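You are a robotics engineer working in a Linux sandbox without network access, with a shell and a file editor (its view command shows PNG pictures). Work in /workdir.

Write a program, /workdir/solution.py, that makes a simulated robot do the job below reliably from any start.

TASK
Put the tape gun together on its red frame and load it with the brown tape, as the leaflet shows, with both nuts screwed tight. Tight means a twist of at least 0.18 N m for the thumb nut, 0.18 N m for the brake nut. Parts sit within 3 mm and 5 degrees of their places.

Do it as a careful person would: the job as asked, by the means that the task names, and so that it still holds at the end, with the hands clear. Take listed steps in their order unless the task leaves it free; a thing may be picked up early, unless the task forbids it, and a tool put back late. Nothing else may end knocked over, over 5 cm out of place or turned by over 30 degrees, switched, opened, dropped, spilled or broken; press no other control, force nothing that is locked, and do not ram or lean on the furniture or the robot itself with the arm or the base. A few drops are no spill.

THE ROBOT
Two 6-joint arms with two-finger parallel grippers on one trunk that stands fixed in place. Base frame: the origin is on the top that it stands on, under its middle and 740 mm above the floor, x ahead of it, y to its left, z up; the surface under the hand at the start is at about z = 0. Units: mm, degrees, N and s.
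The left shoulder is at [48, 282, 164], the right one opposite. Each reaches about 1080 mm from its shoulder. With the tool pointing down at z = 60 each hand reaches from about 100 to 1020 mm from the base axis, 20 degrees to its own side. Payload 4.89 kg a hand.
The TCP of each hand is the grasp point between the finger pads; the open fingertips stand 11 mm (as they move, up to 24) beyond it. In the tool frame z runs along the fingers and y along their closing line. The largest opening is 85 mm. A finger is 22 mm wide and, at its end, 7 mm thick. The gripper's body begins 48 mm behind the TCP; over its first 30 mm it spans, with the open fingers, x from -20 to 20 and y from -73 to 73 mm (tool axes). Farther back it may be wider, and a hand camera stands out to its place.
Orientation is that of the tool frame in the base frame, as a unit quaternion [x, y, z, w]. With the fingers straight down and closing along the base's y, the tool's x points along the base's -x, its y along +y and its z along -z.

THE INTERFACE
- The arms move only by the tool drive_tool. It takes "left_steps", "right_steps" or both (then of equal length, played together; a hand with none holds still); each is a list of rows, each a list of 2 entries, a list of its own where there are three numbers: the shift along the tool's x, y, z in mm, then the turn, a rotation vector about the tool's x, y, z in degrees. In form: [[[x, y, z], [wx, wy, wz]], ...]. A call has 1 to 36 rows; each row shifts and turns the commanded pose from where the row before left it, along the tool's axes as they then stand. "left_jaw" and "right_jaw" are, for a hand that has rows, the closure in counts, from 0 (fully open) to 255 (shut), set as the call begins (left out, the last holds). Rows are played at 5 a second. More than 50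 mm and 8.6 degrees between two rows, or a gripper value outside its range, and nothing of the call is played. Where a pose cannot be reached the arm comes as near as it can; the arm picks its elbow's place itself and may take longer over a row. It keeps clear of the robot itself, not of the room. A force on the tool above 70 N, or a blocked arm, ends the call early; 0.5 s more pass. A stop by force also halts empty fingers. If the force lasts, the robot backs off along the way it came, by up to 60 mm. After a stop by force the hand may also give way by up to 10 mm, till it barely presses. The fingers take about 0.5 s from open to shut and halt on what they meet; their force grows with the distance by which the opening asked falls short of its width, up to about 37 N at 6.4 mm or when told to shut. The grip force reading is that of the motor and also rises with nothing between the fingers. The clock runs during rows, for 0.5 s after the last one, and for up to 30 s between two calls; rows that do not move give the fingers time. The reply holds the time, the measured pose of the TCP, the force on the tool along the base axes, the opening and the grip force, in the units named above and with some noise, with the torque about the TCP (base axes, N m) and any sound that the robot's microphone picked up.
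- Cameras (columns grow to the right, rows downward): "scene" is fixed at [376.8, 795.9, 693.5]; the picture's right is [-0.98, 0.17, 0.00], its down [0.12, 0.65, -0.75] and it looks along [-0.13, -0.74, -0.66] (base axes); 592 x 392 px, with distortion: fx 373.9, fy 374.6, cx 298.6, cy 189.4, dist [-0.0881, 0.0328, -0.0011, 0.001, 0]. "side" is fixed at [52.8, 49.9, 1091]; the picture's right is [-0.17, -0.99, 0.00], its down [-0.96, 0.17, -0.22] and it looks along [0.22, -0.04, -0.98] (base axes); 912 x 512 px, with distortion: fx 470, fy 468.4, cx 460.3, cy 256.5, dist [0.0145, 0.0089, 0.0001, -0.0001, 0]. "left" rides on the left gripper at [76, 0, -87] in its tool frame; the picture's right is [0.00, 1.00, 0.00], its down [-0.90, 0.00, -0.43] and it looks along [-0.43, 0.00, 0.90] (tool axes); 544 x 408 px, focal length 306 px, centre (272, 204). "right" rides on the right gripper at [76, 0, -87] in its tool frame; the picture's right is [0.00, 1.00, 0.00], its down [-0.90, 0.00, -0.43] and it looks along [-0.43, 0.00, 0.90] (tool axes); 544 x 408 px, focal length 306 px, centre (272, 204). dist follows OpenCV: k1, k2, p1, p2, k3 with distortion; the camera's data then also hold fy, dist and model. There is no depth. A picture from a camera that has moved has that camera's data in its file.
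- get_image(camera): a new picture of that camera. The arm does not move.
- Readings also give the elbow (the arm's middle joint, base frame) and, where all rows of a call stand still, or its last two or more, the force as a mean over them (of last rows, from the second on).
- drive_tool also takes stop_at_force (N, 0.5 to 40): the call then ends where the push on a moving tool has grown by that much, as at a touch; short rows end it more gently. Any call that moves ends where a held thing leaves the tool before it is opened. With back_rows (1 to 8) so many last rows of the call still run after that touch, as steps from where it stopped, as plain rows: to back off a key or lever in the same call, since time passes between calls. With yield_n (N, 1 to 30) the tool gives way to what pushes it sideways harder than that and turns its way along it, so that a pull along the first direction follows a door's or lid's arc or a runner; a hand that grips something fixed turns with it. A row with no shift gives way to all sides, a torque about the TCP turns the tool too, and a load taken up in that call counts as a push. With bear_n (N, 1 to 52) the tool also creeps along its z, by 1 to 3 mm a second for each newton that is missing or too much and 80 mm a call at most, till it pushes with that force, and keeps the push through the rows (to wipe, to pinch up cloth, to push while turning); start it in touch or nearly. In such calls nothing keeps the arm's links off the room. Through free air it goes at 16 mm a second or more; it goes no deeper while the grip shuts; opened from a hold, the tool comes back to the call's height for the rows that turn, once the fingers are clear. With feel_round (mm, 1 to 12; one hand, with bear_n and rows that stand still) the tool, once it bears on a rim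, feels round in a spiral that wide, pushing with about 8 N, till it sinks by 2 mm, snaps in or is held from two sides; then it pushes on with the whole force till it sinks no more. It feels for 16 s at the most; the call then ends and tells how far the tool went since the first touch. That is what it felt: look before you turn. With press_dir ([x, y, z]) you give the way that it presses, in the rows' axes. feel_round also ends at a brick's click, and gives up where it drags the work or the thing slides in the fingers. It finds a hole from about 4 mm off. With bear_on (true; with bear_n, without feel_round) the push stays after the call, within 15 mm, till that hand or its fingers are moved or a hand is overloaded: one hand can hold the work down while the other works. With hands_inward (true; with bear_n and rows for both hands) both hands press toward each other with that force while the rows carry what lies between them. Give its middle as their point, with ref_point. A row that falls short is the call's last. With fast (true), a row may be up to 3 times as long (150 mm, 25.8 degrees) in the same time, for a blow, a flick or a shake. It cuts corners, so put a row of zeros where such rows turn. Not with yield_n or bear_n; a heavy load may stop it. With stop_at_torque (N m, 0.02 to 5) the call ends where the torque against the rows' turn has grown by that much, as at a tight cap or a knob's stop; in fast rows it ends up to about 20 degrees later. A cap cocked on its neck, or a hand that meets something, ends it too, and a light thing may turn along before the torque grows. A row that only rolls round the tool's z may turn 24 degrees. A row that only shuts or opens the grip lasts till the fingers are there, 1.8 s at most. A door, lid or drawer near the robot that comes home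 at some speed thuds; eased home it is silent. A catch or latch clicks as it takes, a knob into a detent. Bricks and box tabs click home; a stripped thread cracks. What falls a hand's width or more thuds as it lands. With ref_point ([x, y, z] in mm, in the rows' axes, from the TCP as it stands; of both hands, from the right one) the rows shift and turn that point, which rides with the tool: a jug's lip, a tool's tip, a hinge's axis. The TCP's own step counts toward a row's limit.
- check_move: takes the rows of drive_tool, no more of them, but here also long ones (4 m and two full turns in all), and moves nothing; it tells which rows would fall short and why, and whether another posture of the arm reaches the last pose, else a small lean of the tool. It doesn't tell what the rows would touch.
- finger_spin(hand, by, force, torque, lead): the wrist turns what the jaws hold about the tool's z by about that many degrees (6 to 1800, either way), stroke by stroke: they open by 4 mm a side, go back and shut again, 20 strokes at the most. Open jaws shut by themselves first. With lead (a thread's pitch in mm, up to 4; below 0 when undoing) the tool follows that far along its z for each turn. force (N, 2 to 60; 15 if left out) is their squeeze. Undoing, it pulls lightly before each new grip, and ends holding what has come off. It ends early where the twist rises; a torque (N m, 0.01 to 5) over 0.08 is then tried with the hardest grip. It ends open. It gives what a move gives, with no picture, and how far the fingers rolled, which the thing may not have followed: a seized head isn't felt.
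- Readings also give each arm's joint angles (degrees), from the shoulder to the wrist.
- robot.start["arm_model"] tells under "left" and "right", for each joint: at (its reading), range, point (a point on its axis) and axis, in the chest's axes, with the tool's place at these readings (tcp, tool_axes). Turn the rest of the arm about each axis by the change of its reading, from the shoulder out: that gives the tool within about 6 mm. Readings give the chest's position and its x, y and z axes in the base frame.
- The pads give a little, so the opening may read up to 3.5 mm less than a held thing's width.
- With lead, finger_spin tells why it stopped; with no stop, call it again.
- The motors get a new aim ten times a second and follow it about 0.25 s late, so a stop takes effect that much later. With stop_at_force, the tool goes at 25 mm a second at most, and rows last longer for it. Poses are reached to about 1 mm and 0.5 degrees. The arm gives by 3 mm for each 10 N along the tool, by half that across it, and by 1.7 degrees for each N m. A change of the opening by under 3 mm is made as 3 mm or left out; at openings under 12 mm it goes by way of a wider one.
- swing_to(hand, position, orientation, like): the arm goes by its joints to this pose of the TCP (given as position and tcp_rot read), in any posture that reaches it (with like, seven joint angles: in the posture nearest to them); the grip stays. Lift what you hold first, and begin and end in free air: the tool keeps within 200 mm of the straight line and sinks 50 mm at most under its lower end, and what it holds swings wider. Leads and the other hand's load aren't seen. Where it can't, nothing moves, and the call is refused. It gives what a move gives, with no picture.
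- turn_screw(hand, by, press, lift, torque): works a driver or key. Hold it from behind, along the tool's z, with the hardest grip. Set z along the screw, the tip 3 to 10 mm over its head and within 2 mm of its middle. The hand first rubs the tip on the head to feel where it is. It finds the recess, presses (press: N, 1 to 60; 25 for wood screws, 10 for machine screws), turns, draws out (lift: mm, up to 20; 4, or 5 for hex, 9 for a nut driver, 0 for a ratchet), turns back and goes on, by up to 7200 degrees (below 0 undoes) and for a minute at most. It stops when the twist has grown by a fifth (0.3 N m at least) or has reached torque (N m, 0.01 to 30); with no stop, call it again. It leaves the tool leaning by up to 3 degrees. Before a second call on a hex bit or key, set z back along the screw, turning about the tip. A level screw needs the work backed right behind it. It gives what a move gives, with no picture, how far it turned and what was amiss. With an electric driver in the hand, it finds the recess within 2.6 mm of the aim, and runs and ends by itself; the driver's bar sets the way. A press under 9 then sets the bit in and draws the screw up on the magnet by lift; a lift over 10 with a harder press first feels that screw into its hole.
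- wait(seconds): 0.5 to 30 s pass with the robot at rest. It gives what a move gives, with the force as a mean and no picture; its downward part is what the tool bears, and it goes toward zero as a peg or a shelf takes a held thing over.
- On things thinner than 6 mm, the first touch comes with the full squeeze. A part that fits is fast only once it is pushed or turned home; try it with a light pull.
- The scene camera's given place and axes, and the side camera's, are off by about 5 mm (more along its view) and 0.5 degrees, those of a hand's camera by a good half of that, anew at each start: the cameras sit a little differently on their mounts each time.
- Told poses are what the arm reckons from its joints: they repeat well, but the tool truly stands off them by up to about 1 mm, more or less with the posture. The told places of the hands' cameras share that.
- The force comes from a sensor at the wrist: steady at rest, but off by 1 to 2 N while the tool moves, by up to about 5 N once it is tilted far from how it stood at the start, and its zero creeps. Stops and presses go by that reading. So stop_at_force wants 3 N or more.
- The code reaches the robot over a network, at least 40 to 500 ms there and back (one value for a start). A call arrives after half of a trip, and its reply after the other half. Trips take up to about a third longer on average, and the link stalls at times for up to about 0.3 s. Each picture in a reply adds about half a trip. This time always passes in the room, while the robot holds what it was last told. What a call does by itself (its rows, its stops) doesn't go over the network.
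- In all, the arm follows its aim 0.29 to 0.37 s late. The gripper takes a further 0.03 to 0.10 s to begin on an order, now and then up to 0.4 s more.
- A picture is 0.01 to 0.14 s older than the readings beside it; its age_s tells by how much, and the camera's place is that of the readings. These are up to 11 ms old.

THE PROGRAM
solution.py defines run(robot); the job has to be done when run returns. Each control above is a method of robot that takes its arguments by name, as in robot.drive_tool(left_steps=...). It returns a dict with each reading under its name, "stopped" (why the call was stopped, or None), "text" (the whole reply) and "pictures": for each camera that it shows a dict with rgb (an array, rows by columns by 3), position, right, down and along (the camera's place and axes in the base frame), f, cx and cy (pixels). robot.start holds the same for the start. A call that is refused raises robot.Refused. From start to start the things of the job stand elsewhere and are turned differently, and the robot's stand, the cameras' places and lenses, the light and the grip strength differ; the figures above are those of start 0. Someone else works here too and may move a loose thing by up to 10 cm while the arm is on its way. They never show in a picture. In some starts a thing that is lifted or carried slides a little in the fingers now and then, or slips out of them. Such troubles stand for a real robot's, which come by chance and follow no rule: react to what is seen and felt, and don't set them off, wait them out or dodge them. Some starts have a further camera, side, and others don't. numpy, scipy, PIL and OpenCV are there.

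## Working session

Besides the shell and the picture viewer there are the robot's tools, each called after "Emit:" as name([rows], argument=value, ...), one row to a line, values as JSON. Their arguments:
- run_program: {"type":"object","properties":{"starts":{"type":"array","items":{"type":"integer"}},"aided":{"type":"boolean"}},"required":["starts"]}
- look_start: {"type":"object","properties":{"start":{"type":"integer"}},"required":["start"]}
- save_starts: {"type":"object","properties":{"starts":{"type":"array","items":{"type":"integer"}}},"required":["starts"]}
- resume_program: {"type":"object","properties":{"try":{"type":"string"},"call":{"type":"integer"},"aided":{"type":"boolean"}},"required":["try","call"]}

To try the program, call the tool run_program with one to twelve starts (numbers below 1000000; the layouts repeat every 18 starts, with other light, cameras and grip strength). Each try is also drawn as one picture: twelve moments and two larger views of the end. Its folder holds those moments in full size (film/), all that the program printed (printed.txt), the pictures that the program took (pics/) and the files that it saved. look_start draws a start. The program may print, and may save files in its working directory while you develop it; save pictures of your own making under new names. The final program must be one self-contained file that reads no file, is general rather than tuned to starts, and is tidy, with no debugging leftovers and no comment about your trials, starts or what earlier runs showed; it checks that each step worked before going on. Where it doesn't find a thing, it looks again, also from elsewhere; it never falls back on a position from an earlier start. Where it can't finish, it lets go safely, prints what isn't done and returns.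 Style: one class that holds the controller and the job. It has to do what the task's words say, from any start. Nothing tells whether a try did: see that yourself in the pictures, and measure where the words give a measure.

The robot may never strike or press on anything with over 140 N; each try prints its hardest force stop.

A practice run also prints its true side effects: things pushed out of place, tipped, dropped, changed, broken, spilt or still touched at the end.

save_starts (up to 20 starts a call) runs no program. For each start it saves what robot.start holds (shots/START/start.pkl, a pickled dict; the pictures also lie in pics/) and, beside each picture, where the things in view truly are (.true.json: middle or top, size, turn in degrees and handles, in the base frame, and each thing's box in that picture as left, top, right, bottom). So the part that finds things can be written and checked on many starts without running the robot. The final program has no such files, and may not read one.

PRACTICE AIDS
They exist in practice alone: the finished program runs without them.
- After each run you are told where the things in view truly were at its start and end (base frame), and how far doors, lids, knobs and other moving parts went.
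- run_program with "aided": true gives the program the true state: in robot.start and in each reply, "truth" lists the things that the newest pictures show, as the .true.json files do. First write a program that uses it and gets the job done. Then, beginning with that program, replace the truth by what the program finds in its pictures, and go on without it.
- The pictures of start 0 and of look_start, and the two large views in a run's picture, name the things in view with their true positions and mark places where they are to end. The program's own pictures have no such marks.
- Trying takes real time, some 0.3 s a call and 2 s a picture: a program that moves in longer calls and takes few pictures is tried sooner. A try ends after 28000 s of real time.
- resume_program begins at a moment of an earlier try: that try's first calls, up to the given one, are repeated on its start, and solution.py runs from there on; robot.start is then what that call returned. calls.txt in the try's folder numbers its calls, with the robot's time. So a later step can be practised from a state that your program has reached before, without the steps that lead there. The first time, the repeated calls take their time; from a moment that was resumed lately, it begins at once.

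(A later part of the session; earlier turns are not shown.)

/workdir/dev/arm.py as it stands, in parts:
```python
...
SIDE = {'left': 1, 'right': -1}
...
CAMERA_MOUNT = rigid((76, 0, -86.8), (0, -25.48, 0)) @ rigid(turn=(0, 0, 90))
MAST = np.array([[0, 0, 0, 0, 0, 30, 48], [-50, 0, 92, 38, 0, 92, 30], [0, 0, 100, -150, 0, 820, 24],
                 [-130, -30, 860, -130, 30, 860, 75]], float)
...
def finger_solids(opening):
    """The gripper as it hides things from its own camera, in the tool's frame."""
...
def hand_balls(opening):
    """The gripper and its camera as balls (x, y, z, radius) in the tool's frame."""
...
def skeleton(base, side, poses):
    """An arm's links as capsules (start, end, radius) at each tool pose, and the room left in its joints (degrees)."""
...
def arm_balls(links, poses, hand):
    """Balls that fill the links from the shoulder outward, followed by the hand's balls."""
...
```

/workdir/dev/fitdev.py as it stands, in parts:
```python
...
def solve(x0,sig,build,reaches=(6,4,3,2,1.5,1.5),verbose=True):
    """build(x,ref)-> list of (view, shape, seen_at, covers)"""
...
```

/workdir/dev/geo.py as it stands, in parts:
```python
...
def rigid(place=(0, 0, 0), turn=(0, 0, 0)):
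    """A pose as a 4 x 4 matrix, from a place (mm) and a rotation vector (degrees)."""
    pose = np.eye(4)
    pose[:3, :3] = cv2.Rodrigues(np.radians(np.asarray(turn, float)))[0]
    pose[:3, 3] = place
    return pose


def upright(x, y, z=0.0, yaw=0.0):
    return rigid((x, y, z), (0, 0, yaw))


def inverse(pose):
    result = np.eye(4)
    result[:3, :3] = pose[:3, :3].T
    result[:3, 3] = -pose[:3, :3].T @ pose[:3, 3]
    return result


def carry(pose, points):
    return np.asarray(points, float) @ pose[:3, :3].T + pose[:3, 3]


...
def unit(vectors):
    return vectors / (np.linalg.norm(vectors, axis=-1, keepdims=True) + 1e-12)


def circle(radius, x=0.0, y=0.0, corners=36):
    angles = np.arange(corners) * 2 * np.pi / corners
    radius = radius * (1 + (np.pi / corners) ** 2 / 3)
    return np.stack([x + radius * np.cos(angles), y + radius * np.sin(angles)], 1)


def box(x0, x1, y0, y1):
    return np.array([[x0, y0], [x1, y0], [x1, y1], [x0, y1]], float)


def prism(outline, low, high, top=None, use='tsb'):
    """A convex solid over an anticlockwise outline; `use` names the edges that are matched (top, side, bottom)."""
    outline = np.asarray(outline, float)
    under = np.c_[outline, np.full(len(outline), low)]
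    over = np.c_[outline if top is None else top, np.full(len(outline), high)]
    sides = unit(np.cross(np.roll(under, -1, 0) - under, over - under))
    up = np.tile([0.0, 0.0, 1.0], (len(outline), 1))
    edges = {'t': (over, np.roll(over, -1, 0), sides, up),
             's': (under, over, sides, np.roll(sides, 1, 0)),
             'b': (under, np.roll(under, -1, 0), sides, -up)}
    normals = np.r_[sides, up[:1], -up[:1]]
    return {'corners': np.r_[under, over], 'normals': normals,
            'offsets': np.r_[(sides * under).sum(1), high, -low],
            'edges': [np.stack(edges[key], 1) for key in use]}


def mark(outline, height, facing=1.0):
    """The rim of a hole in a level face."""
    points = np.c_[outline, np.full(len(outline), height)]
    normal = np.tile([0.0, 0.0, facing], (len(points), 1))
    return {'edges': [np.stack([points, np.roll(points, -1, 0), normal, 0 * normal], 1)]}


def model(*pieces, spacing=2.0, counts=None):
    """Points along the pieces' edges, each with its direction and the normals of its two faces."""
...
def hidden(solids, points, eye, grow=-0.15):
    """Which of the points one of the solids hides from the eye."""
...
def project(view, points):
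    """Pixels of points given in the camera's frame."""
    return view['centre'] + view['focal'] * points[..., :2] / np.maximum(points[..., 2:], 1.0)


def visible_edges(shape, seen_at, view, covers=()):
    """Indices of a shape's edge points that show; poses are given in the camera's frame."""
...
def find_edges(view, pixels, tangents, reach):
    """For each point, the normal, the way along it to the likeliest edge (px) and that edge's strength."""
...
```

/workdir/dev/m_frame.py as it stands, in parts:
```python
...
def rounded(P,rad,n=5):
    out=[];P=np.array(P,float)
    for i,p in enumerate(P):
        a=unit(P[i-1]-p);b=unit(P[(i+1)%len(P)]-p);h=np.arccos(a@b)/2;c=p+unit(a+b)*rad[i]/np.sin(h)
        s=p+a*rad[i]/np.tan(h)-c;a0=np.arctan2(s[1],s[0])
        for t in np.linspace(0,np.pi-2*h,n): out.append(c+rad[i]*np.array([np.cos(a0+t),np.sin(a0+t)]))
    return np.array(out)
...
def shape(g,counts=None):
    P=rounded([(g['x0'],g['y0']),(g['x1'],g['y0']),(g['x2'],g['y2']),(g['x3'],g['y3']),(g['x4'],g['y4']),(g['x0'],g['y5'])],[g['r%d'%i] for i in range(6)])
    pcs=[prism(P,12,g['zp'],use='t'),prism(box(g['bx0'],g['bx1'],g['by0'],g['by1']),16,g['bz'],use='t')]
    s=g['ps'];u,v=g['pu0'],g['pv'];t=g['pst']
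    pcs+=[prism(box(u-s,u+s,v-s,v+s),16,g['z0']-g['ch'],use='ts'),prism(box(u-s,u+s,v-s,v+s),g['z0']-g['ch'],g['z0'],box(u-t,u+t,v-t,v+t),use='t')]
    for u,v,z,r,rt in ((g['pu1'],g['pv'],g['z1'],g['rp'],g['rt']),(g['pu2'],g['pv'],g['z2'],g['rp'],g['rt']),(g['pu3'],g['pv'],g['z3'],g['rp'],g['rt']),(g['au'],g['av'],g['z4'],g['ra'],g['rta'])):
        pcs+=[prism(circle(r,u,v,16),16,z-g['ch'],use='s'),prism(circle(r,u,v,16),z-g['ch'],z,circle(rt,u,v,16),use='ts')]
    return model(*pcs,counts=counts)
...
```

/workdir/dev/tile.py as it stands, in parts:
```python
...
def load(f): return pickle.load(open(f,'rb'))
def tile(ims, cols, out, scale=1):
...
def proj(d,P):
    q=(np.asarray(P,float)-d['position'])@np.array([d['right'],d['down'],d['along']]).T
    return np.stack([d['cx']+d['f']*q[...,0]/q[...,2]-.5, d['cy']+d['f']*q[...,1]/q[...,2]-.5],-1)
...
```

View /workdir/pics/a.png

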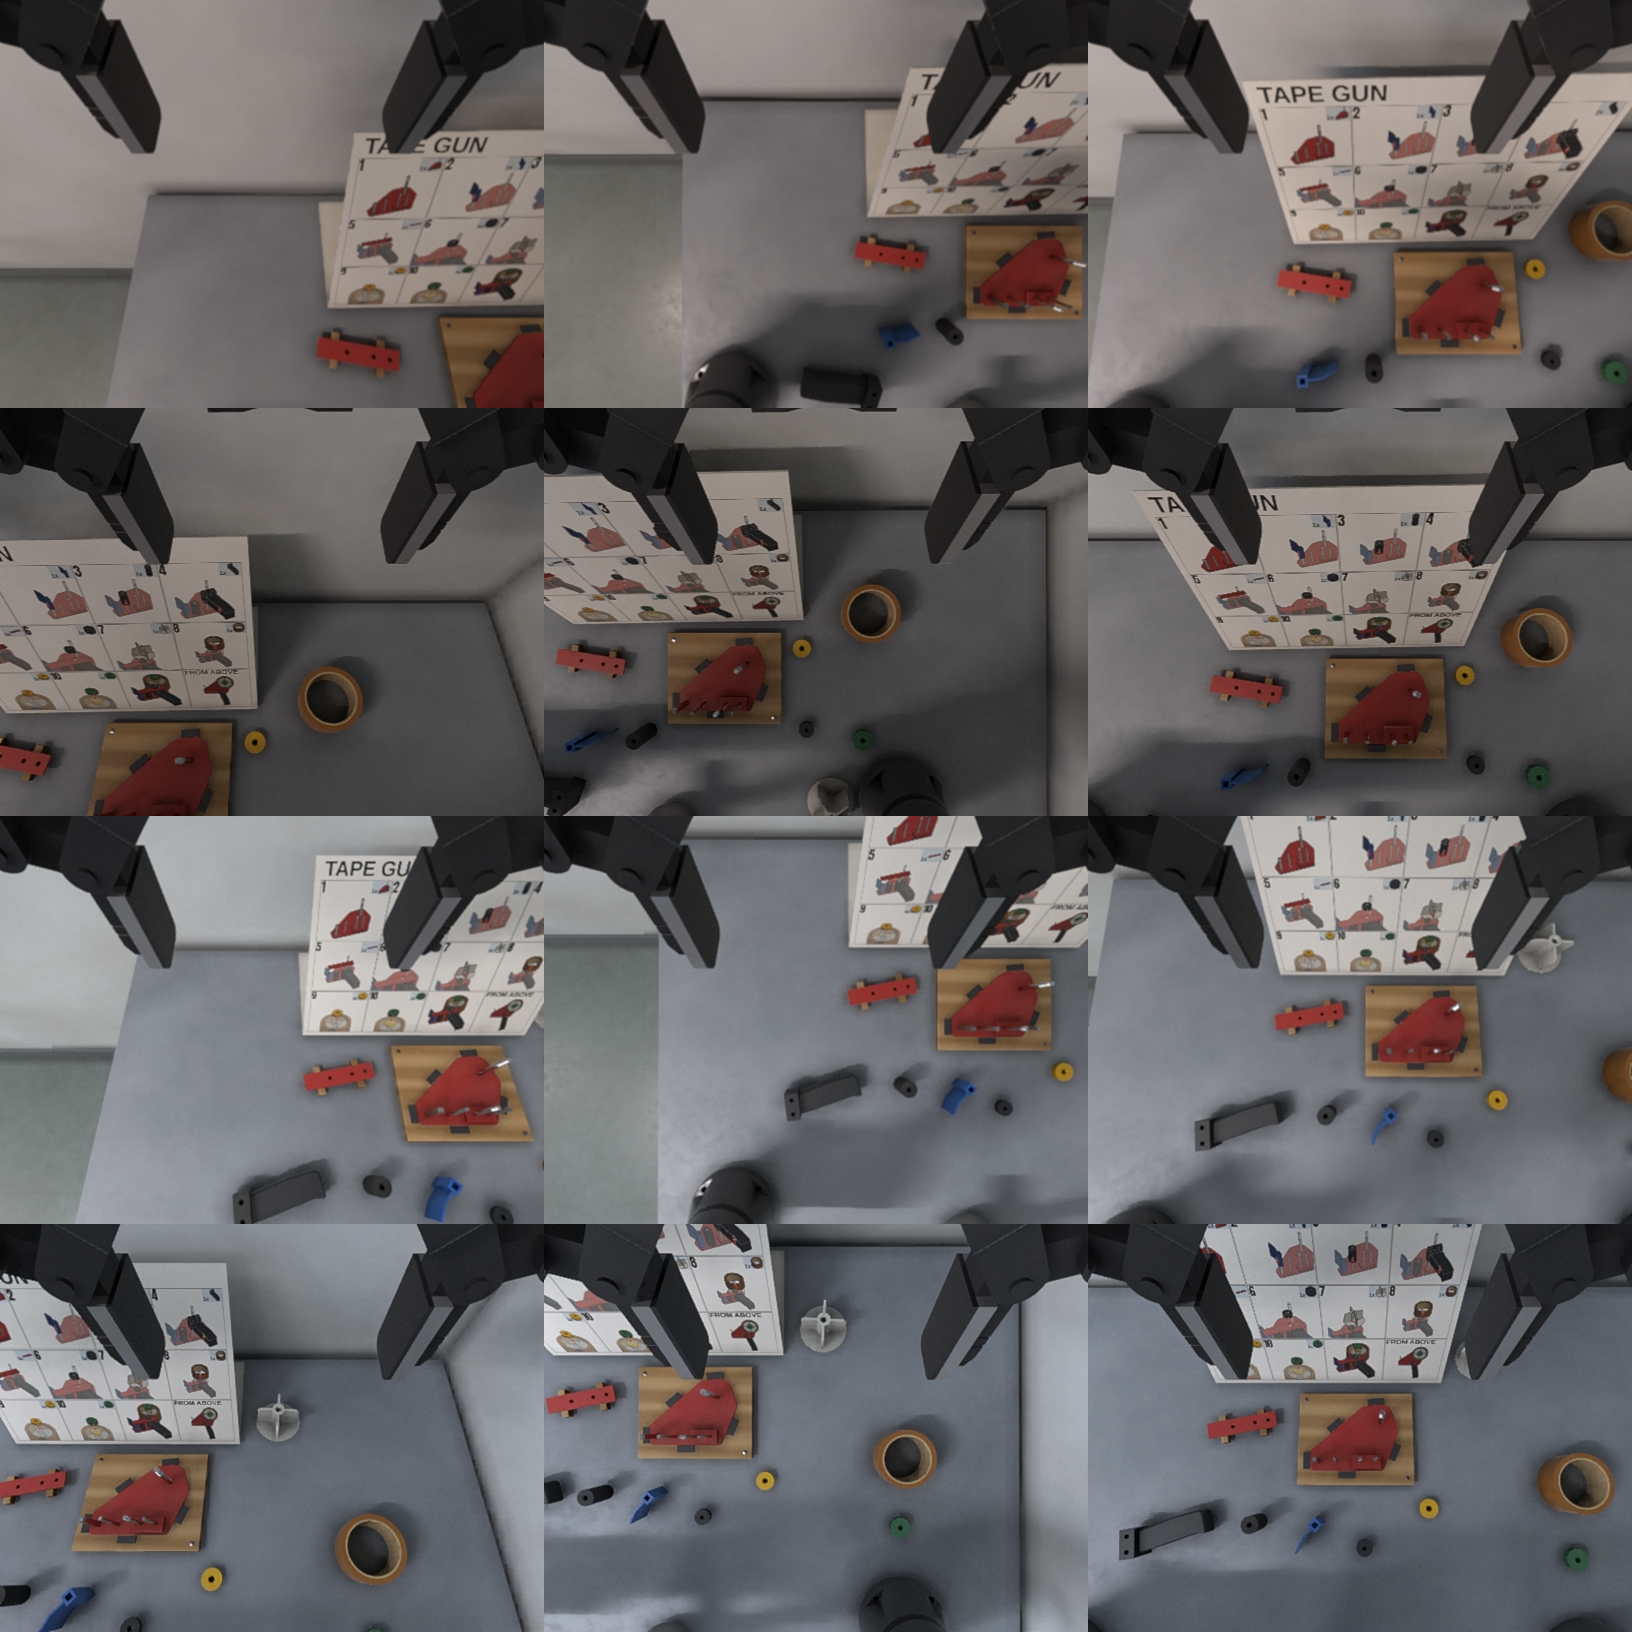

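View /workdir/pics/b.png

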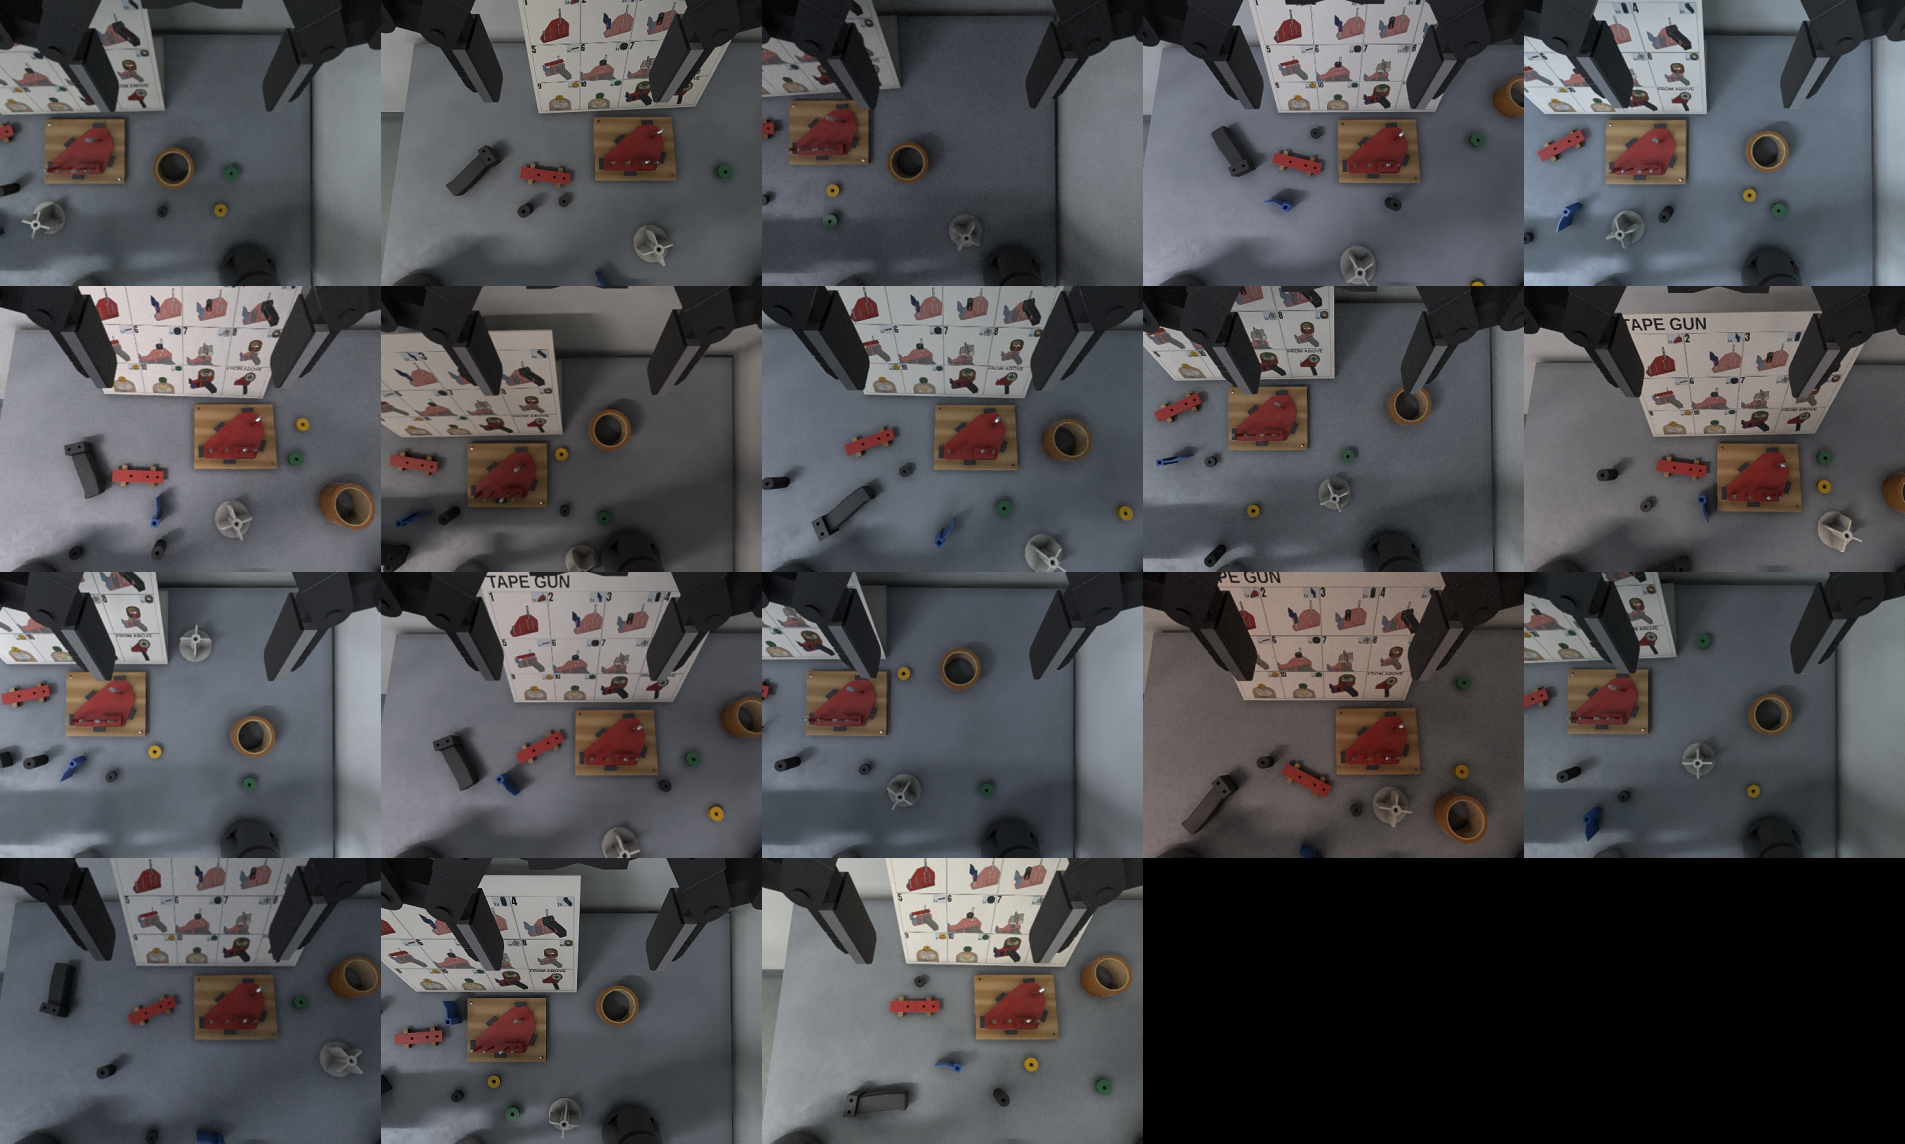

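```bash
cd /workdir && cat > dev/data.py <<'E'
import sys,glob,re,json; sys.path.insert(0,'/workdir/dev')
from tile import *
np.set_printoptions(precision=2,suppress=True,linewidth=200)
def S(k,n): return load(sorted(glob.glob(f'/workdir/runs/0*_start{k}/snap_{n}.pkl'))[0])
NAMES=('left0','left1','left2','right0','right1','right2')
def truth(k):
    T={}
    for f in glob.glob(f'/workdir/shots/{k%18}/pics/*.true.json'):
        d=json.load(open(f))
        for t in (d if isinstance(d,list) else d['things']): T[t['name']]=t
    for n in NAMES:
        for t in S(18+k%18,n)['truth']: T.setdefault(t['name'],t)
    return T
E
cat > /tmp/a.py <<'E'
import sys; sys.path.insert(0,'dev')
from data import *
import pickle
TT={k%18:truth(k) for k in range(18,36)}; pickle.dump(TT,open('dev/truth.pkl','wb'))
for k in range(18,36):
    T=TT[k%18]; f=np.array(T['tape gun frame']['centre'][:2]); o=[]
    for n,axis,rng,oth in (('right1',1,np.arange(-680,-480,2.),np.arange(-150,60,4.)),('left1',1,np.arange(480,700,2.),np.arange(-150,30,4.)),('right0',0,np.arange(220,400,2.),np.arange(-450,-300,4.)),('left0',0,np.arange(220,400,2.),np.arange(380,500,4.))):
        d=S(k,n); a,b=np.meshgrid(rng,oth); P=np.stack([b,a,0*a] if axis else [a,b,0*a],-1)+[*f,0]
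        m=proj(d,P).astype(np.float32); im=np.log(cv2.remap(d['rgb'].astype(np.float32),m[...,0],m[...,1],cv2.INTER_LINEAR)+5)
        g=np.median(im[:,2:]-im[:,:-2],0); s=np.linalg.norm(g,axis=1); o.append((rng[1+s.argmax()],round(float(s.max()),2)))
    P=np.array([t['centre'][:2] for n,t in T.items() if n not in('leaflet',)])-f
    print(k,f,[(int(a),b) for a,b in o],P.min(0),P.max(0),len(T))
E
python3 /tmp/a.py
```

```text
18 [381.   2.] [(-584, 1.09), (606, 0.28), (306, 0.44), (308, 0.36)] [-194. -378.] [ 57. 415.] 12
19 [431. -98.] [(-668, 5.56), (606, 0.35), (304, 0.44), (308, 0.43)] [-363. -409.] [ 64. 402.] 12
20 [431.  52.] [(-596, 1.51), (612, 0.28), (302, 0.5), (304, 0.51)] [-256. -353.] [  6. 396.] 12
21 [431. -48.] [(-592, 1.08), (600, 0.27), (302, 0.65), (302, 0.39)] [-323. -370.] [135. 369.] 12
22 [381. -98.] [(-670, 5.94), (608, 0.17), (300, 0.33), (306, 0.43)] [-220. -340.] [ 56. 460.] 12
23 [431. -48.] [(-594, 1.39), (610, 0.22), (304, 0.57), (308, 0.29)] [-273. -252.] [ 29. 373.] 12
24 [281. -98.] [(-668, 4.95), (612, 0.04), (308, 1.15), (308, 0.55)] [-226. -261.] [116. 328.] 12
25 [431.   2.] [(-586, 1.3), (616, 0.32), (306, 0.42), (306, 0.28)] [-272. -355.] [  0. 468.] 12
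26 [431. -98.] [(-664, 5.68), (614, 0.24), (306, 0.59), (304, 0.23)] [-345. -361.] [ 29. 426.] 12
27 [331. -48.] [(-588, 0.85), (606, 0.17), (304, 0.88), (302, 1.09)] [-224. -361.] [ 46. 365.] 12
28 [431. -48.] [(-590, 1.32), (606, 0.21), (306, 0.5), (304, 0.3)] [-204. -372.] [153. 307.] 12
29 [381. -48.] [(-592, 1.86), (604, 0.21), (294, 0.79), (300, 0.35)] [-314. -332.] [ 56. 389.] 12
30 [431.   2.] [(-588, 1.34), (610, 0.3), (304, 0.49), (304, 0.25)] [-223. -361.] [ 83. 413.] 12
31 [381. -48.] [(-588, 0.98), (610, 0.26), (302, 0.33), (306, 0.32)] [-256. -235.] [148. 399.] 12
32 [431.   2.] [(-588, 0.89), (602, 0.38), (310, 0.56), (304, 0.48)] [-303. -409.] [153. 382.] 12
33 [431. -48.] [(-590, 0.78), (606, 0.28), (308, 0.42), (330, 0.18)] [-302. -410.] [ 67. 440.] 12
34 [331. -98.] [(-668, 5.29), (660, 0.05), (302, 1.1), (306, 0.68)] [-221. -283.] [ 62. 363.] 12
35 [431. -98.] [(-670, 5.99), (610, 0.28), (308, 0.4), (328, 0.2)] [-227. -435.] [ 72. 328.] 12
```

```bash
cd /workdir && python3 - <<'E'
import re
s=open('dev/geo.py').read()
a=s.index('def prism('); b=s.index('def mark(')
new='''def rounded(corners, radii):
    """An anticlockwise convex outline with its corners rounded off."""
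    corners, outline = np.asarray(corners, float), []
    for corner, before, after, radius in zip(corners, np.roll(corners, 1, 0), np.roll(corners, -1, 0), radii):
        back, ahead = unit(before - corner), unit(after - corner)
        half = np.arccos(back @ ahead) / 2
        centre = corner + unit(back + ahead) * radius / np.sin(half)
        angles = np.arctan2(back[0], -back[1]) + np.linspace(0, np.pi - 2 * half, 5)
        outline.append(centre + radius * np.c_[np.cos(angles), np.sin(angles)])
    return np.concatenate(outline)


def loft(*rings, use='tsb'):
    """A convex solid through anticlockwise (outline, height) rings; `use` names its edges: top, side, bottom."""
    levels = [np.c_[outline, np.full(len(outline), float(height))] for outline, height in rings]
    up = np.tile([0.0, 0.0, 1.0], (len(levels[0]), 1))
    bands = [unit(np.cross(np.roll(low, -1, 0) - low, high - low)) for low, high in zip(levels, levels[1:])]
    faces = [-up, *bands, up]
    rims = [(level, np.roll(level, -1, 0), faces[k], faces[k + 1]) for k, level in enumerate(levels)]
    edges = {'b': rims[:1], 't': rims[1:],
             's': [(levels[k], levels[k + 1], band, np.roll(band, 1, 0)) for k, band in enumerate(bands)]}
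    corners, normals = np.concatenate(levels), np.concatenate([*bands, up[:1], -up[:1]])
    return {'corners': corners, 'normals': normals, 'offsets': (normals @ corners.T).max(1),
            'edges': [np.stack(group, 1) for key in use for group in edges[key]]}


def prism(outline, low, high, use='tsb'):
    return loft((outline, low), (outline, high), use=use)


'''
s=s[:a]+new+s[b:]
open('dev/geo2.py','w').write(s)
E
cat > dev/parts.py <<'E'


# ---------------------------------------------------------------- the parts, each in its own frame, standing on z = 0

def bore(radius, height, x=0.0):
    """Both rims of a hole through a part."""
    return {'edges': mark(circle(radius, x, corners=20), height)['edges'] + mark(circle(radius, x, corners=20), 0, -1.0)['edges']}


def pin(x, y, radius, top, taper, tip):
    return loft((circle(radius, x, y, 16), 16), (circle(radius, x, y, 16), top - taper), (circle(tip, x, y, 16), top), use='ts')


def tube(inner, outer, height):
    inside, outside = circle(inner, corners=16), circle(outer, corners=16)
    staves = [prism([inside[k - 1], outside[k - 1], outside[k], inside[k]], 0, height, use='') for k in range(16)]
    return [*staves, {'edges': prism(circle(outer, corners=60), 0, height)['edges']}, mark(circle(inner), height)]


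def rib(x, y):
    return loft((box(-x, x, -y, y), 3), (box(-x, x, -y, y), 44), (box(-min(x, 33.2), min(x, 33.2), -min(y, 33.2), min(y, 33.2)), 51), use='ts')


PLATE = rounded([(-87, -16), (41, -16), (69, 54), (53, 103.8), (5, 99.8), (-87, 20)], (8.7, 7.8, 18.5, 19.7, 18.8, 8.5))
FRAME = model(prism(PLATE, 12, 15.8, use='t'), prism(box(-12, 36, -12, 12), 16, 23.7, use='t'),
              loft((box(-77, -69, -4, 4), 16), (box(-77, -69, -4, 4), 61.7), (box(-75.4, -70.6, -2.4, 2.4), 66), use='ts'),
              pin(-40, 0, 3, 76, 4.3, 2.1), pin(0, 0, 3, 86, 1, 2), pin(24, 0, 3, 76, 4.3, 2.1), pin(35, 70, 4, 92, 1, 3))
BOARD = model(prism(box(-109, 91, -37, 123), 0, 12, use='t'))
REST = model(prism(box(-41, -29, -25, 25), 0, 12), prism(box(29, 41, -25, 25), 0, 12))
LEAFLET = model(loft((box(-210, 210, 0, 193), 0), (box(-210, 210, 188, 193), 265)), spacing=8)

SHAPES = {
    'wiper flap': model(prism(box(-8, 8, -8, 8), 0, 51), mark(box(-4.4, 4.4, -4.4, 4.4), 51), mark(box(-4.4, 4.4, -4.4, 4.4), 0, -1.0),
                        prism(box(-1.5, 1.5, 8, 30), 2, 50, use='tb'),
                        prism([(-1.5, 30), (1.5, 30), (-6.1, 52.2), (-9, 50.9)], 2, 50)),
    'pressure roller': model(prism(circle(14), 0, 51), bore(5, 51)),
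    'pistol grip': model(prism(box(-10.8, 34.7, -12, 12), 0, 44), bore(3.7, 44), bore(3.7, 44, 24),
                         prism([(-5, -12), (14.9, -104.6), (13.3, -119.8), (50.8, -114.2), (45.4, -70.6), (30.2, -12)], 6, 36, use='t')),
    'cheek bar': model(prism(box(-85, 38, -14, 14), 0, 4), bore(3.6, 4, -40), bore(3.6, 4), bore(3.6, 4, 24)),
    'thumb nut': model(prism(circle(13.8), 0, 16), bore(3.6, 16), spacing=1.5),
    'tape hub': model(prism(circle(42, corners=48), 0, 3, use='tb'), prism(circle(11), 3, 52, use='ts'), bore(6.5, 52),
                      rib(37.4, 1.95), rib(1.95, 37.4)),
    'parcel tape': model(*tube(38, 49, 48), mark(circle(41), 48), spacing=3),
    'brake disc': model(prism(circle(16), 0, 10), bore(5.6, 10), spacing=1.5),
    'brake nut': model(prism(circle(17.8), 0, 16), bore(4.6, 16), spacing=1.5),
}
E
cat > dev/lib.py <<'E'
import sys; sys.path.insert(0,'/workdir/dev')
from data import *
exec(''.join(open('/workdir/dev/'+f).read() for f in ('geo2.py','arm.py','parts.py')))
TT=load('/workdir/dev/truth.pkl')
OFF={'wiper flap':(1,-21.8),'pistol grip':(-20.5,54),'cheek bar':(23.5,0),'tape gun frame':(9,-43.3),'leaflet':(0,-96.5)}
def tpose(t): 
    if t['name']=='rib rest': return upright(*t['centre'][:2],0,t['yaw']+90)
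    return upright(*t['centre'][:2],12 if t['name']=='cheek bar' else 0,t['yaw'])@upright(*OFF.get(t['name'],(0,0)))
def mkview(d):
    C=np.eye(4); U,_,Vt=np.linalg.svd(np.array([d['right'],d['down'],d['along']]).T); C[:3,:3]=U@Vt; C[:3,3]=d['position']
    return dict(rgb=d['rgb'],image=cv2.GaussianBlur(d['rgb'].astype(np.float32),(0,0),0.6)/50,focal=d['f'],centre=np.array([d['cx'],d['cy']])-.5,camera=C)
def sil(v,shape,pose):
    m=np.zeros(v['rgb'].shape[:2],np.uint8)
    for s in shape['solids']:
        px=project(v,carry(inverse(v['camera'])@pose,s['corners']))
        cv2.fillConvexPoly(m,cv2.convexHull(np.round(px*8).astype(np.int32)),1,shift=3)
    return m
E
cat > /tmp/a.py <<'E'
import sys; sys.path.insert(0,'dev')
from lib import *
from collections import defaultdict
R=defaultdict(list)
for k in range(18,36):
    T=TT[k%18]
    for n in NAMES:
        v=mkview(S(k,n)); L=np.log(cv2.GaussianBlur(v['rgb'].astype(np.float32),(0,0),1)+4)
        tab=np.median(L[200:400,60:480].reshape(-1,3),0) 
        for name,sh in list(SHAPES.items())+[('tape gun frame',FRAME),('board',BOARD),('leaflet',LEAFLET)]:
            m=sil(v,sh,tpose(T['tape gun frame' if name=='board' else name]))
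            if name=='board': m[sil(v,FRAME,tpose(T['tape gun frame']))>0]=0
            ys,xs=np.nonzero(m)
            if not len(ys) or name!='leaflet' and (ys.max()>245 or ys.min()<3 or xs.min()<3 or xs.max()>540): continue
            m[245:]=0
            e=cv2.erode(m,np.ones((5,5)))>0; ring=(cv2.dilate(m,np.ones((25,25)))>0)&~(cv2.dilate(m,np.ones((13,13)))>0)
            if e.sum()<10: continue
            bg=np.median(L[ring],0); d=L[e]-bg
            f=np.c_[d.mean(1),d[:,0]-d[:,1],d[:,2]-d[:,1]]
            R[name].append(np.r_[np.median(f,0),np.percentile(f,10,0),np.percentile(f,90,0)]); 
            if name=='brake nut': R['table'].append(np.r_[bg.mean(),bg[0]-bg[1],bg[2]-bg[1],L[ring].mean(1).std(),(L[ring][:,0]-L[ring][:,1]).std(),(L[ring][:,2]-L[ring][:,1]).std(),0,0,0])
for n,r in R.items():
    r=np.array(r); print(f'{n:16s}',len(r),'min',np.percentile(r,2,0)[:3],'med',np.median(r,0)[:3],'max',np.percentile(r,98,0)[:3],'p10',np.median(r,0)[3:6],'p90',np.median(r,0)[6:])
E
python3 /tmp/a.py
```

```text
pressure roller  68 min [-1.72  0.01 -0.03] med [-0.92  0.03 -0.01] max [-0.75  0.05  0.01] p10 [-1.41  0.01 -0.03] p90 [-0.74  0.05  0.02]
pistol grip      40 min [-0.88  0.01 -0.03] med [-0.7   0.02 -0.02] max [-0.28  0.03 -0.  ] p10 [-1.06  0.   -0.03] p90 [-0.53  0.03 -0.  ]
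cheek bar        77 min [-0.45  0.68 -0.13] med [-0.39  0.96 -0.1 ] max [-0.18  1.05 -0.06] p10 [-0.46  0.88 -0.13] p90 [-0.33  1.   -0.08]
tape gun frame   76 min [-0.47  0.62  0.23] med [-0.43  0.71  0.27] max [-0.33  0.77  0.29] p10 [-0.64  0.53  0.25] p90 [-0.33  0.77  0.3 ]
board            76 min [-0.07 -0.1  -0.42] med [ 0.03  0.06 -0.38] max [ 0.16  0.18 -0.34] p10 [-0.23  0.01 -0.42] p90 [ 0.2   0.09 -0.27]
leaflet          56 min [ 0.21 -0.1  -0.08] med [ 0.39 -0.01 -0.06] max [0.56 0.05 0.03] p10 [-0.25 -0.02 -0.11] p90 [ 0.53  0.11 -0.05]
wiper flap       68 min [-1.05 -0.57  0.32] med [-0.55 -0.37  0.43] max [-0.23 -0.23  0.57] p10 [-1.04 -0.52  0.32] p90 [-0.26 -0.22  0.52]
tape hub         48 min [-0.15  0.04 -0.1 ] med [ 0.07  0.05 -0.08] max [ 0.25  0.06 -0.07] p10 [-0.37  0.04 -0.1 ] p90 [ 0.38  0.06 -0.07]
thumb nut        74 min [-1.   -0.01 -0.03] med [-0.81  0.01 -0.01] max [-0.53  0.03  0.01] p10 [-1.17 -0.01 -0.03] p90 [-0.65  0.03  0.01]
parcel tape      44 min [-0.33  0.23 -0.47] med [-0.18  0.28 -0.39] max [-0.01  0.33 -0.35] p10 [-0.41  0.2  -0.59] p90 [ 0.1   0.41 -0.31]
brake disc       65 min [-0.22  0.25 -1.25] med [-0.08  0.28 -1.15] max [ 0.    0.29 -0.89] p10 [-0.55  0.25 -1.24] p90 [-0.02  0.31 -0.85]
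brake nut        57 min [-0.5  -0.49 -0.36] med [-0.4  -0.43 -0.34] max [-0.13 -0.3  -0.26] p10 [-0.7  -0.46 -0.36] p90 [-0.35 -0.31 -0.24]
table            57 min [ 4.16 -0.12  0.02] med [ 4.45 -0.05  0.06] max [4.71 0.02 0.11] p10 [0.06 0.01 0.01] p90 [0. 0. 0.]
```

```bash
cd /workdir && mv dev/geo2.py dev/g.py && sed -i 's/geo2.py/g.py/; s/'"'"'parts.py'"'"')/'"'"'parts.py'"'"','"'"'vision.py'"'"')/' dev/lib.py && cat > dev/vision.py <<'E'


# ---------------------------------------------------------------- finding things by colour and outline

TINTS = {'red': (0.92, -0.1), 'blue': (-0.38, 0.43), 'brown': (0.28, -0.39), 'yellow': (0.28, -1.12),
         'green': (-0.42, -0.33), 'white': (0.05, -0.08)}


def ground(view, pixels, height=0.0):
    """Where the sight lines of pixels meet a level plane."""
    camera, flat = view['camera'], (pixels - view['centre']) / view['focal']
    rays = flat @ camera[:3, :2].T + camera[:3, 2]
    return camera[:3, 3] + rays * (height - camera[2, 3]) / np.minimum(rays[..., 2:], -0.05)


def open_ground(view, things, balls):
    """The pixels whose sight lines reach the table's plane past the things and the balls."""
    height, width = view['image'].shape[:2]
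    grid = np.stack(np.meshgrid(np.arange(1.5, width, 4), np.arange(1.5, height, 4)), -1)
    points, eye = ground(view, grid.reshape(-1, 2)), view['camera'][:3, 3]
    centres = balls[:, :3] - eye
    blocked = (unit(points - eye) @ centres.T > np.sqrt(np.maximum((centres ** 2).sum(1) - balls[:, 3] ** 2, 1))).any(1)
    for solids, pose in things:
        blocked |= hidden(solids, carry(inverse(pose), points), carry(inverse(pose), eye), grow=2.0)
    return cv2.resize((~blocked).reshape(grid.shape[:2]).astype(np.float32), (width, height)) > 0.9


def colours(view, bench):
    """How well each pixel shows each colour, measured against the table top, which fills most of `bench`."""
    red, green, blue = np.log(cv2.GaussianBlur(view['rgb'].astype(np.float32), (0, 0), 1.0) + 4).transpose(2, 0, 1)
    look = np.dstack([(red + green + blue) / 3, red - green, blue - green])
    coarse, chosen = look[2::4, 2::4], bench[2::4, 2::4]
    coolness = coarse[..., 2] - coarse[..., 1]
    grey = chosen & (np.abs(coarse[..., 1:]).max(2) < 0.3)
    if not grey.any():
        return {name: np.zeros(bench.shape, np.float32) for name in (*TINTS, 'black', 'table')}
    table = np.median(coarse[grey & (coolness >= np.median(coolness[grey]))], 0)
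    weight = (chosen & (np.abs(coarse - table) < (0.45, 0.045, 0.045)).all(2)).astype(np.float32)[..., None]
    local = (cv2.GaussianBlur(weight * (coarse - table), (0, 0), 7) /
             (cv2.GaussianBlur(weight, (0, 0), 7)[..., None] + 0.02))
    look -= table + cv2.resize(local, look.shape[1::-1])
    light, tint = look[..., 0], look[..., 1:]
    found = {name: np.clip(2 - 3 * np.linalg.norm(tint - shade, axis=2) / np.hypot(*shade), 0, 1) for name, shade in TINTS.items()}
    strength = np.linalg.norm(tint, axis=2)
    found['white'] *= light > -0.6
    found['black'] = np.clip((-0.25 - light) / 0.25, 0, 1) * (strength < 0.18)
    found['table'] = ((strength < 0.045) & (light > -0.6)).astype(np.float32)
    return found


def silhouette(view, shape, pose, margin=7):
    """The window of the picture round a shape, the shape's mask in it and its whole area (px)."""
    local = [carry(inverse(view['camera']) @ pose, solid['corners']) for solid in shape['solids']]
    outlines = [np.clip(project(view, corners), -3000, 3000) for corners in local]
    points, size = np.concatenate(outlines), view['image'].shape[1::-1]
    low = np.clip(points.min(0) - margin, 0, size).astype(int)
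    high = np.clip(points.max(0) + margin, low, size).astype(int)
    mask = np.zeros((high - low)[::-1], np.uint8)
    for outline in outlines if mask.size else ():
        cv2.fillConvexPoly(mask, cv2.convexHull(np.round((outline - low) * 8).astype(np.int32)), 1, shift=3)
    framed = ((points >= 0) & (points < size)).all(1).mean()
    return (slice(low[1], high[1]), slice(low[0], high[0])), mask, max(mask.sum(), 1) / max(framed, 0.05)


def contrast(view, shape, pose, colour):
    """How much more a shape's silhouette shows its colour than its surround does, and the share of it in sight."""
    window, mask, area = silhouette(view, shape, pose)
    inside = (mask > 0) & view['free'][window]
    if inside.sum() < 20:
        return 0.0, 0.0
    around = (cv2.dilate(mask, np.ones((13, 13))) > cv2.dilate(mask, np.ones((3, 3)))) & view['free'][window]
    shown = view['colours'][colour][window]
    return float(shown[inside].mean() - shown[around].sum() / max(around.sum(), 1)), float(inside.sum() / area)


def blobs(view, colour):
    """The middle and area (px) of each patch of a colour."""
    mask = ((view['colours'][colour] > 0.5) & view['free']).astype(np.uint8)
    mask = cv2.morphologyEx(cv2.morphologyEx(mask, cv2.MORPH_CLOSE, np.ones((3, 3))), cv2.MORPH_OPEN, np.ones((3, 3)))
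    _, _, stats, middles = cv2.connectedComponentsWithStats(mask)
    return [(middle, area) for middle, area in zip(middles[1:], stats[1:, 4]) if area > 40]


def cover_blob(view, shape, attitude, middle, area):
    """The pose with this attitude at which the shape's visible silhouette is centred on a blob, if their sizes agree."""
    centre = carry(attitude, np.concatenate([solid['corners'] for solid in shape['solids']])).mean(0)
    target = ground(view, middle, centre[2])
    pose = rigid(target - centre) @ attitude
    for _ in range(3):
        window, mask, _ = silhouette(view, shape, pose)
        rows, columns = np.nonzero(mask & view['free'][window])
        if not 0.25 * area < len(rows) < 4 * area:
            return None
        shift = target - ground(view, np.array([columns.mean() + window[1].start, rows.mean() + window[0].start]), centre[2])
        pose = rigid(shift) @ pose
        if np.linalg.norm(shift) < 3:
            break
    return pose


def fit(scenes, spread, reaches):
    """Parameters, near zero by `spread`, at which scenes(parameters) best lies on its pictures' edges, and the share matched.

    A scene is a view, a shape, its pose in the camera's frame and the things that may cover it."""
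    spread = np.asarray(spread, float)
    values, matched = np.zeros(len(spread)), 0.0
    for reach in reaches:
        sightings = []
        for view, shape, pose, covers in scenes(values):
            index = visible_edges(shape, pose, view, covers)
            if len(index) < 4:
                sightings.append((np.zeros((0, 3)), np.zeros((0, 2)), np.zeros(0), np.zeros(0)))
                continue
            points = shape['points'][index]
            pixels = project(view, carry(pose, points))
            tangents = unit(project(view, carry(pose, points + 0.1 * shape['along'][index])) - pixels)
            normals, shift, strength = find_edges(view, pixels, tangents, reach)
            sightings.append((points, normals, (pixels * normals).sum(1) + shift, np.clip((strength - 0.02) / 0.12, 0, 1)))

        def misses(at):
            return np.concatenate([(project(view, carry(pose, points)) * normals).sum(1) - edge
                                   for (view, _, pose, _), (points, normals, edge, _) in zip(scenes(at), sightings)])

        trust, miss = np.concatenate([sighting[3] for sighting in sightings]), misses(values)
        if len(miss) < 12:
            return values, 0.0
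        slopes = np.stack([(misses(values + 0.01 * axis) - miss) / 0.01 for axis in np.eye(len(values))], 1)
        step = 0 * values
        for _ in range(8):
            weight = trust / (1 + (4 * (miss + slopes @ step) / reach) ** 2) ** 2 / 0.27
            step = -np.linalg.solve(slopes.T @ (slopes * weight[:, None]) + np.diag(spread ** -2),
                                    slopes.T @ (weight * miss) + values / spread ** 2)
        values = values + step
        matched = float(np.mean((np.abs(miss + slopes @ step) < 0.7) & (trust > 0.1)))
    return values, matched
E
cat >> dev/lib.py <<'E'
BASE={h:np.array([60.,420.*SIDE[h]]) for h in SIDE}
def qpose(p):
    T=np.eye(4); T[:3,:3]=Rotation.from_quat(p[1]).as_matrix(); T[:3,3]=p[0]; return T
def capsule_balls(capsules,count=8):
    share=np.linspace(0,1,count)[:,None,None]
    return np.concatenate([capsules[:,:3]*(1-share)+capsules[:,3:6]*share,np.broadcast_to(capsules[:,6:],(count,len(capsules),1))],2).reshape(-1,4)
def robot_balls(d,h):
    B=[capsule_balls(MAST)]
    for g in SIDE:
        P=qpose(d['pose'][g])[None]; L,_=skeleton(BASE[g],SIDE[g],P); b=arm_balls(L,P,hand_balls(85))[0]
        B+=[b[:34] if g==h else b,capsule_balls(L[0,:1])]
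    return np.concatenate(B)+[0,0,0,6]
def fullview(d,h,things=()):
    v=mkview(d); v['tool']=v['camera']@inverse(CAMERA_MOUNT); v['hand']=h
    v['free']=open_ground(v,[(finger_solids(d['width']),v['tool']),*things],robot_balls(d,h)); v['colours']=colours(v,v['free']); return v
PAL={'red':(255,0,0),'blue':(0,0,255),'brown':(160,90,20),'yellow':(255,255,0),'green':(0,255,0),'white':(255,255,255),'black':(255,0,255),'table':(60,80,90)}
def paint(v):
    o=sum(v['colours'][c][...,None]*np.array(PAL[c]) for c in PAL); o=np.clip(o,0,255)
    o=np.where(v['free'][...,None],o,v['rgb']*.8); return o.astype(np.uint8)[::-1,::-1]
E
cat > /tmp/a.py <<'E'
import sys,time; sys.path.insert(0,'dev')
from lib import *
ims=[];t=time.time()
for k,n in [(24,'left1'),(24,'right1'),(20,'right1'),(20,'left1'),(31,'left1'),(31,'right0'),(28,'right1'),(29,'left1'),(34,'right1'),(35,'left2'),(27,'left1'),(22,'right2')]:
    ims.append(paint(fullview(S(k,n),n[:-1])))
print(time.time()-t)
tile(ims,3,'pics/a.png')
E
python3 /tmp/a.py
```

```text
Traceback (most recent call last):
  File "/tmp/a.py", line 5, in <module>
    ims.append(paint(fullview(S(k,n),n[:-1])))
                     ~~~~~~~~^^^^^^^^^^^^^^^
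  File "/workdir/dev/lib.py", line 32, in fullview
    v['free']=open_ground(v,[(finger_solids(d['width']),v['tool']),*things],robot_balls(d,h)); v['colours']=colours(v,v['free']); return v
                              ~~~~~~~~~~~~~^^^^^^^^^^^^
  File "<string>", line 174, in finger_solids
  File "<string>", line 78, in prism
  File "<string>", line 74, in loft
TypeError: unhashable type: 'numpy.ndarray'
```

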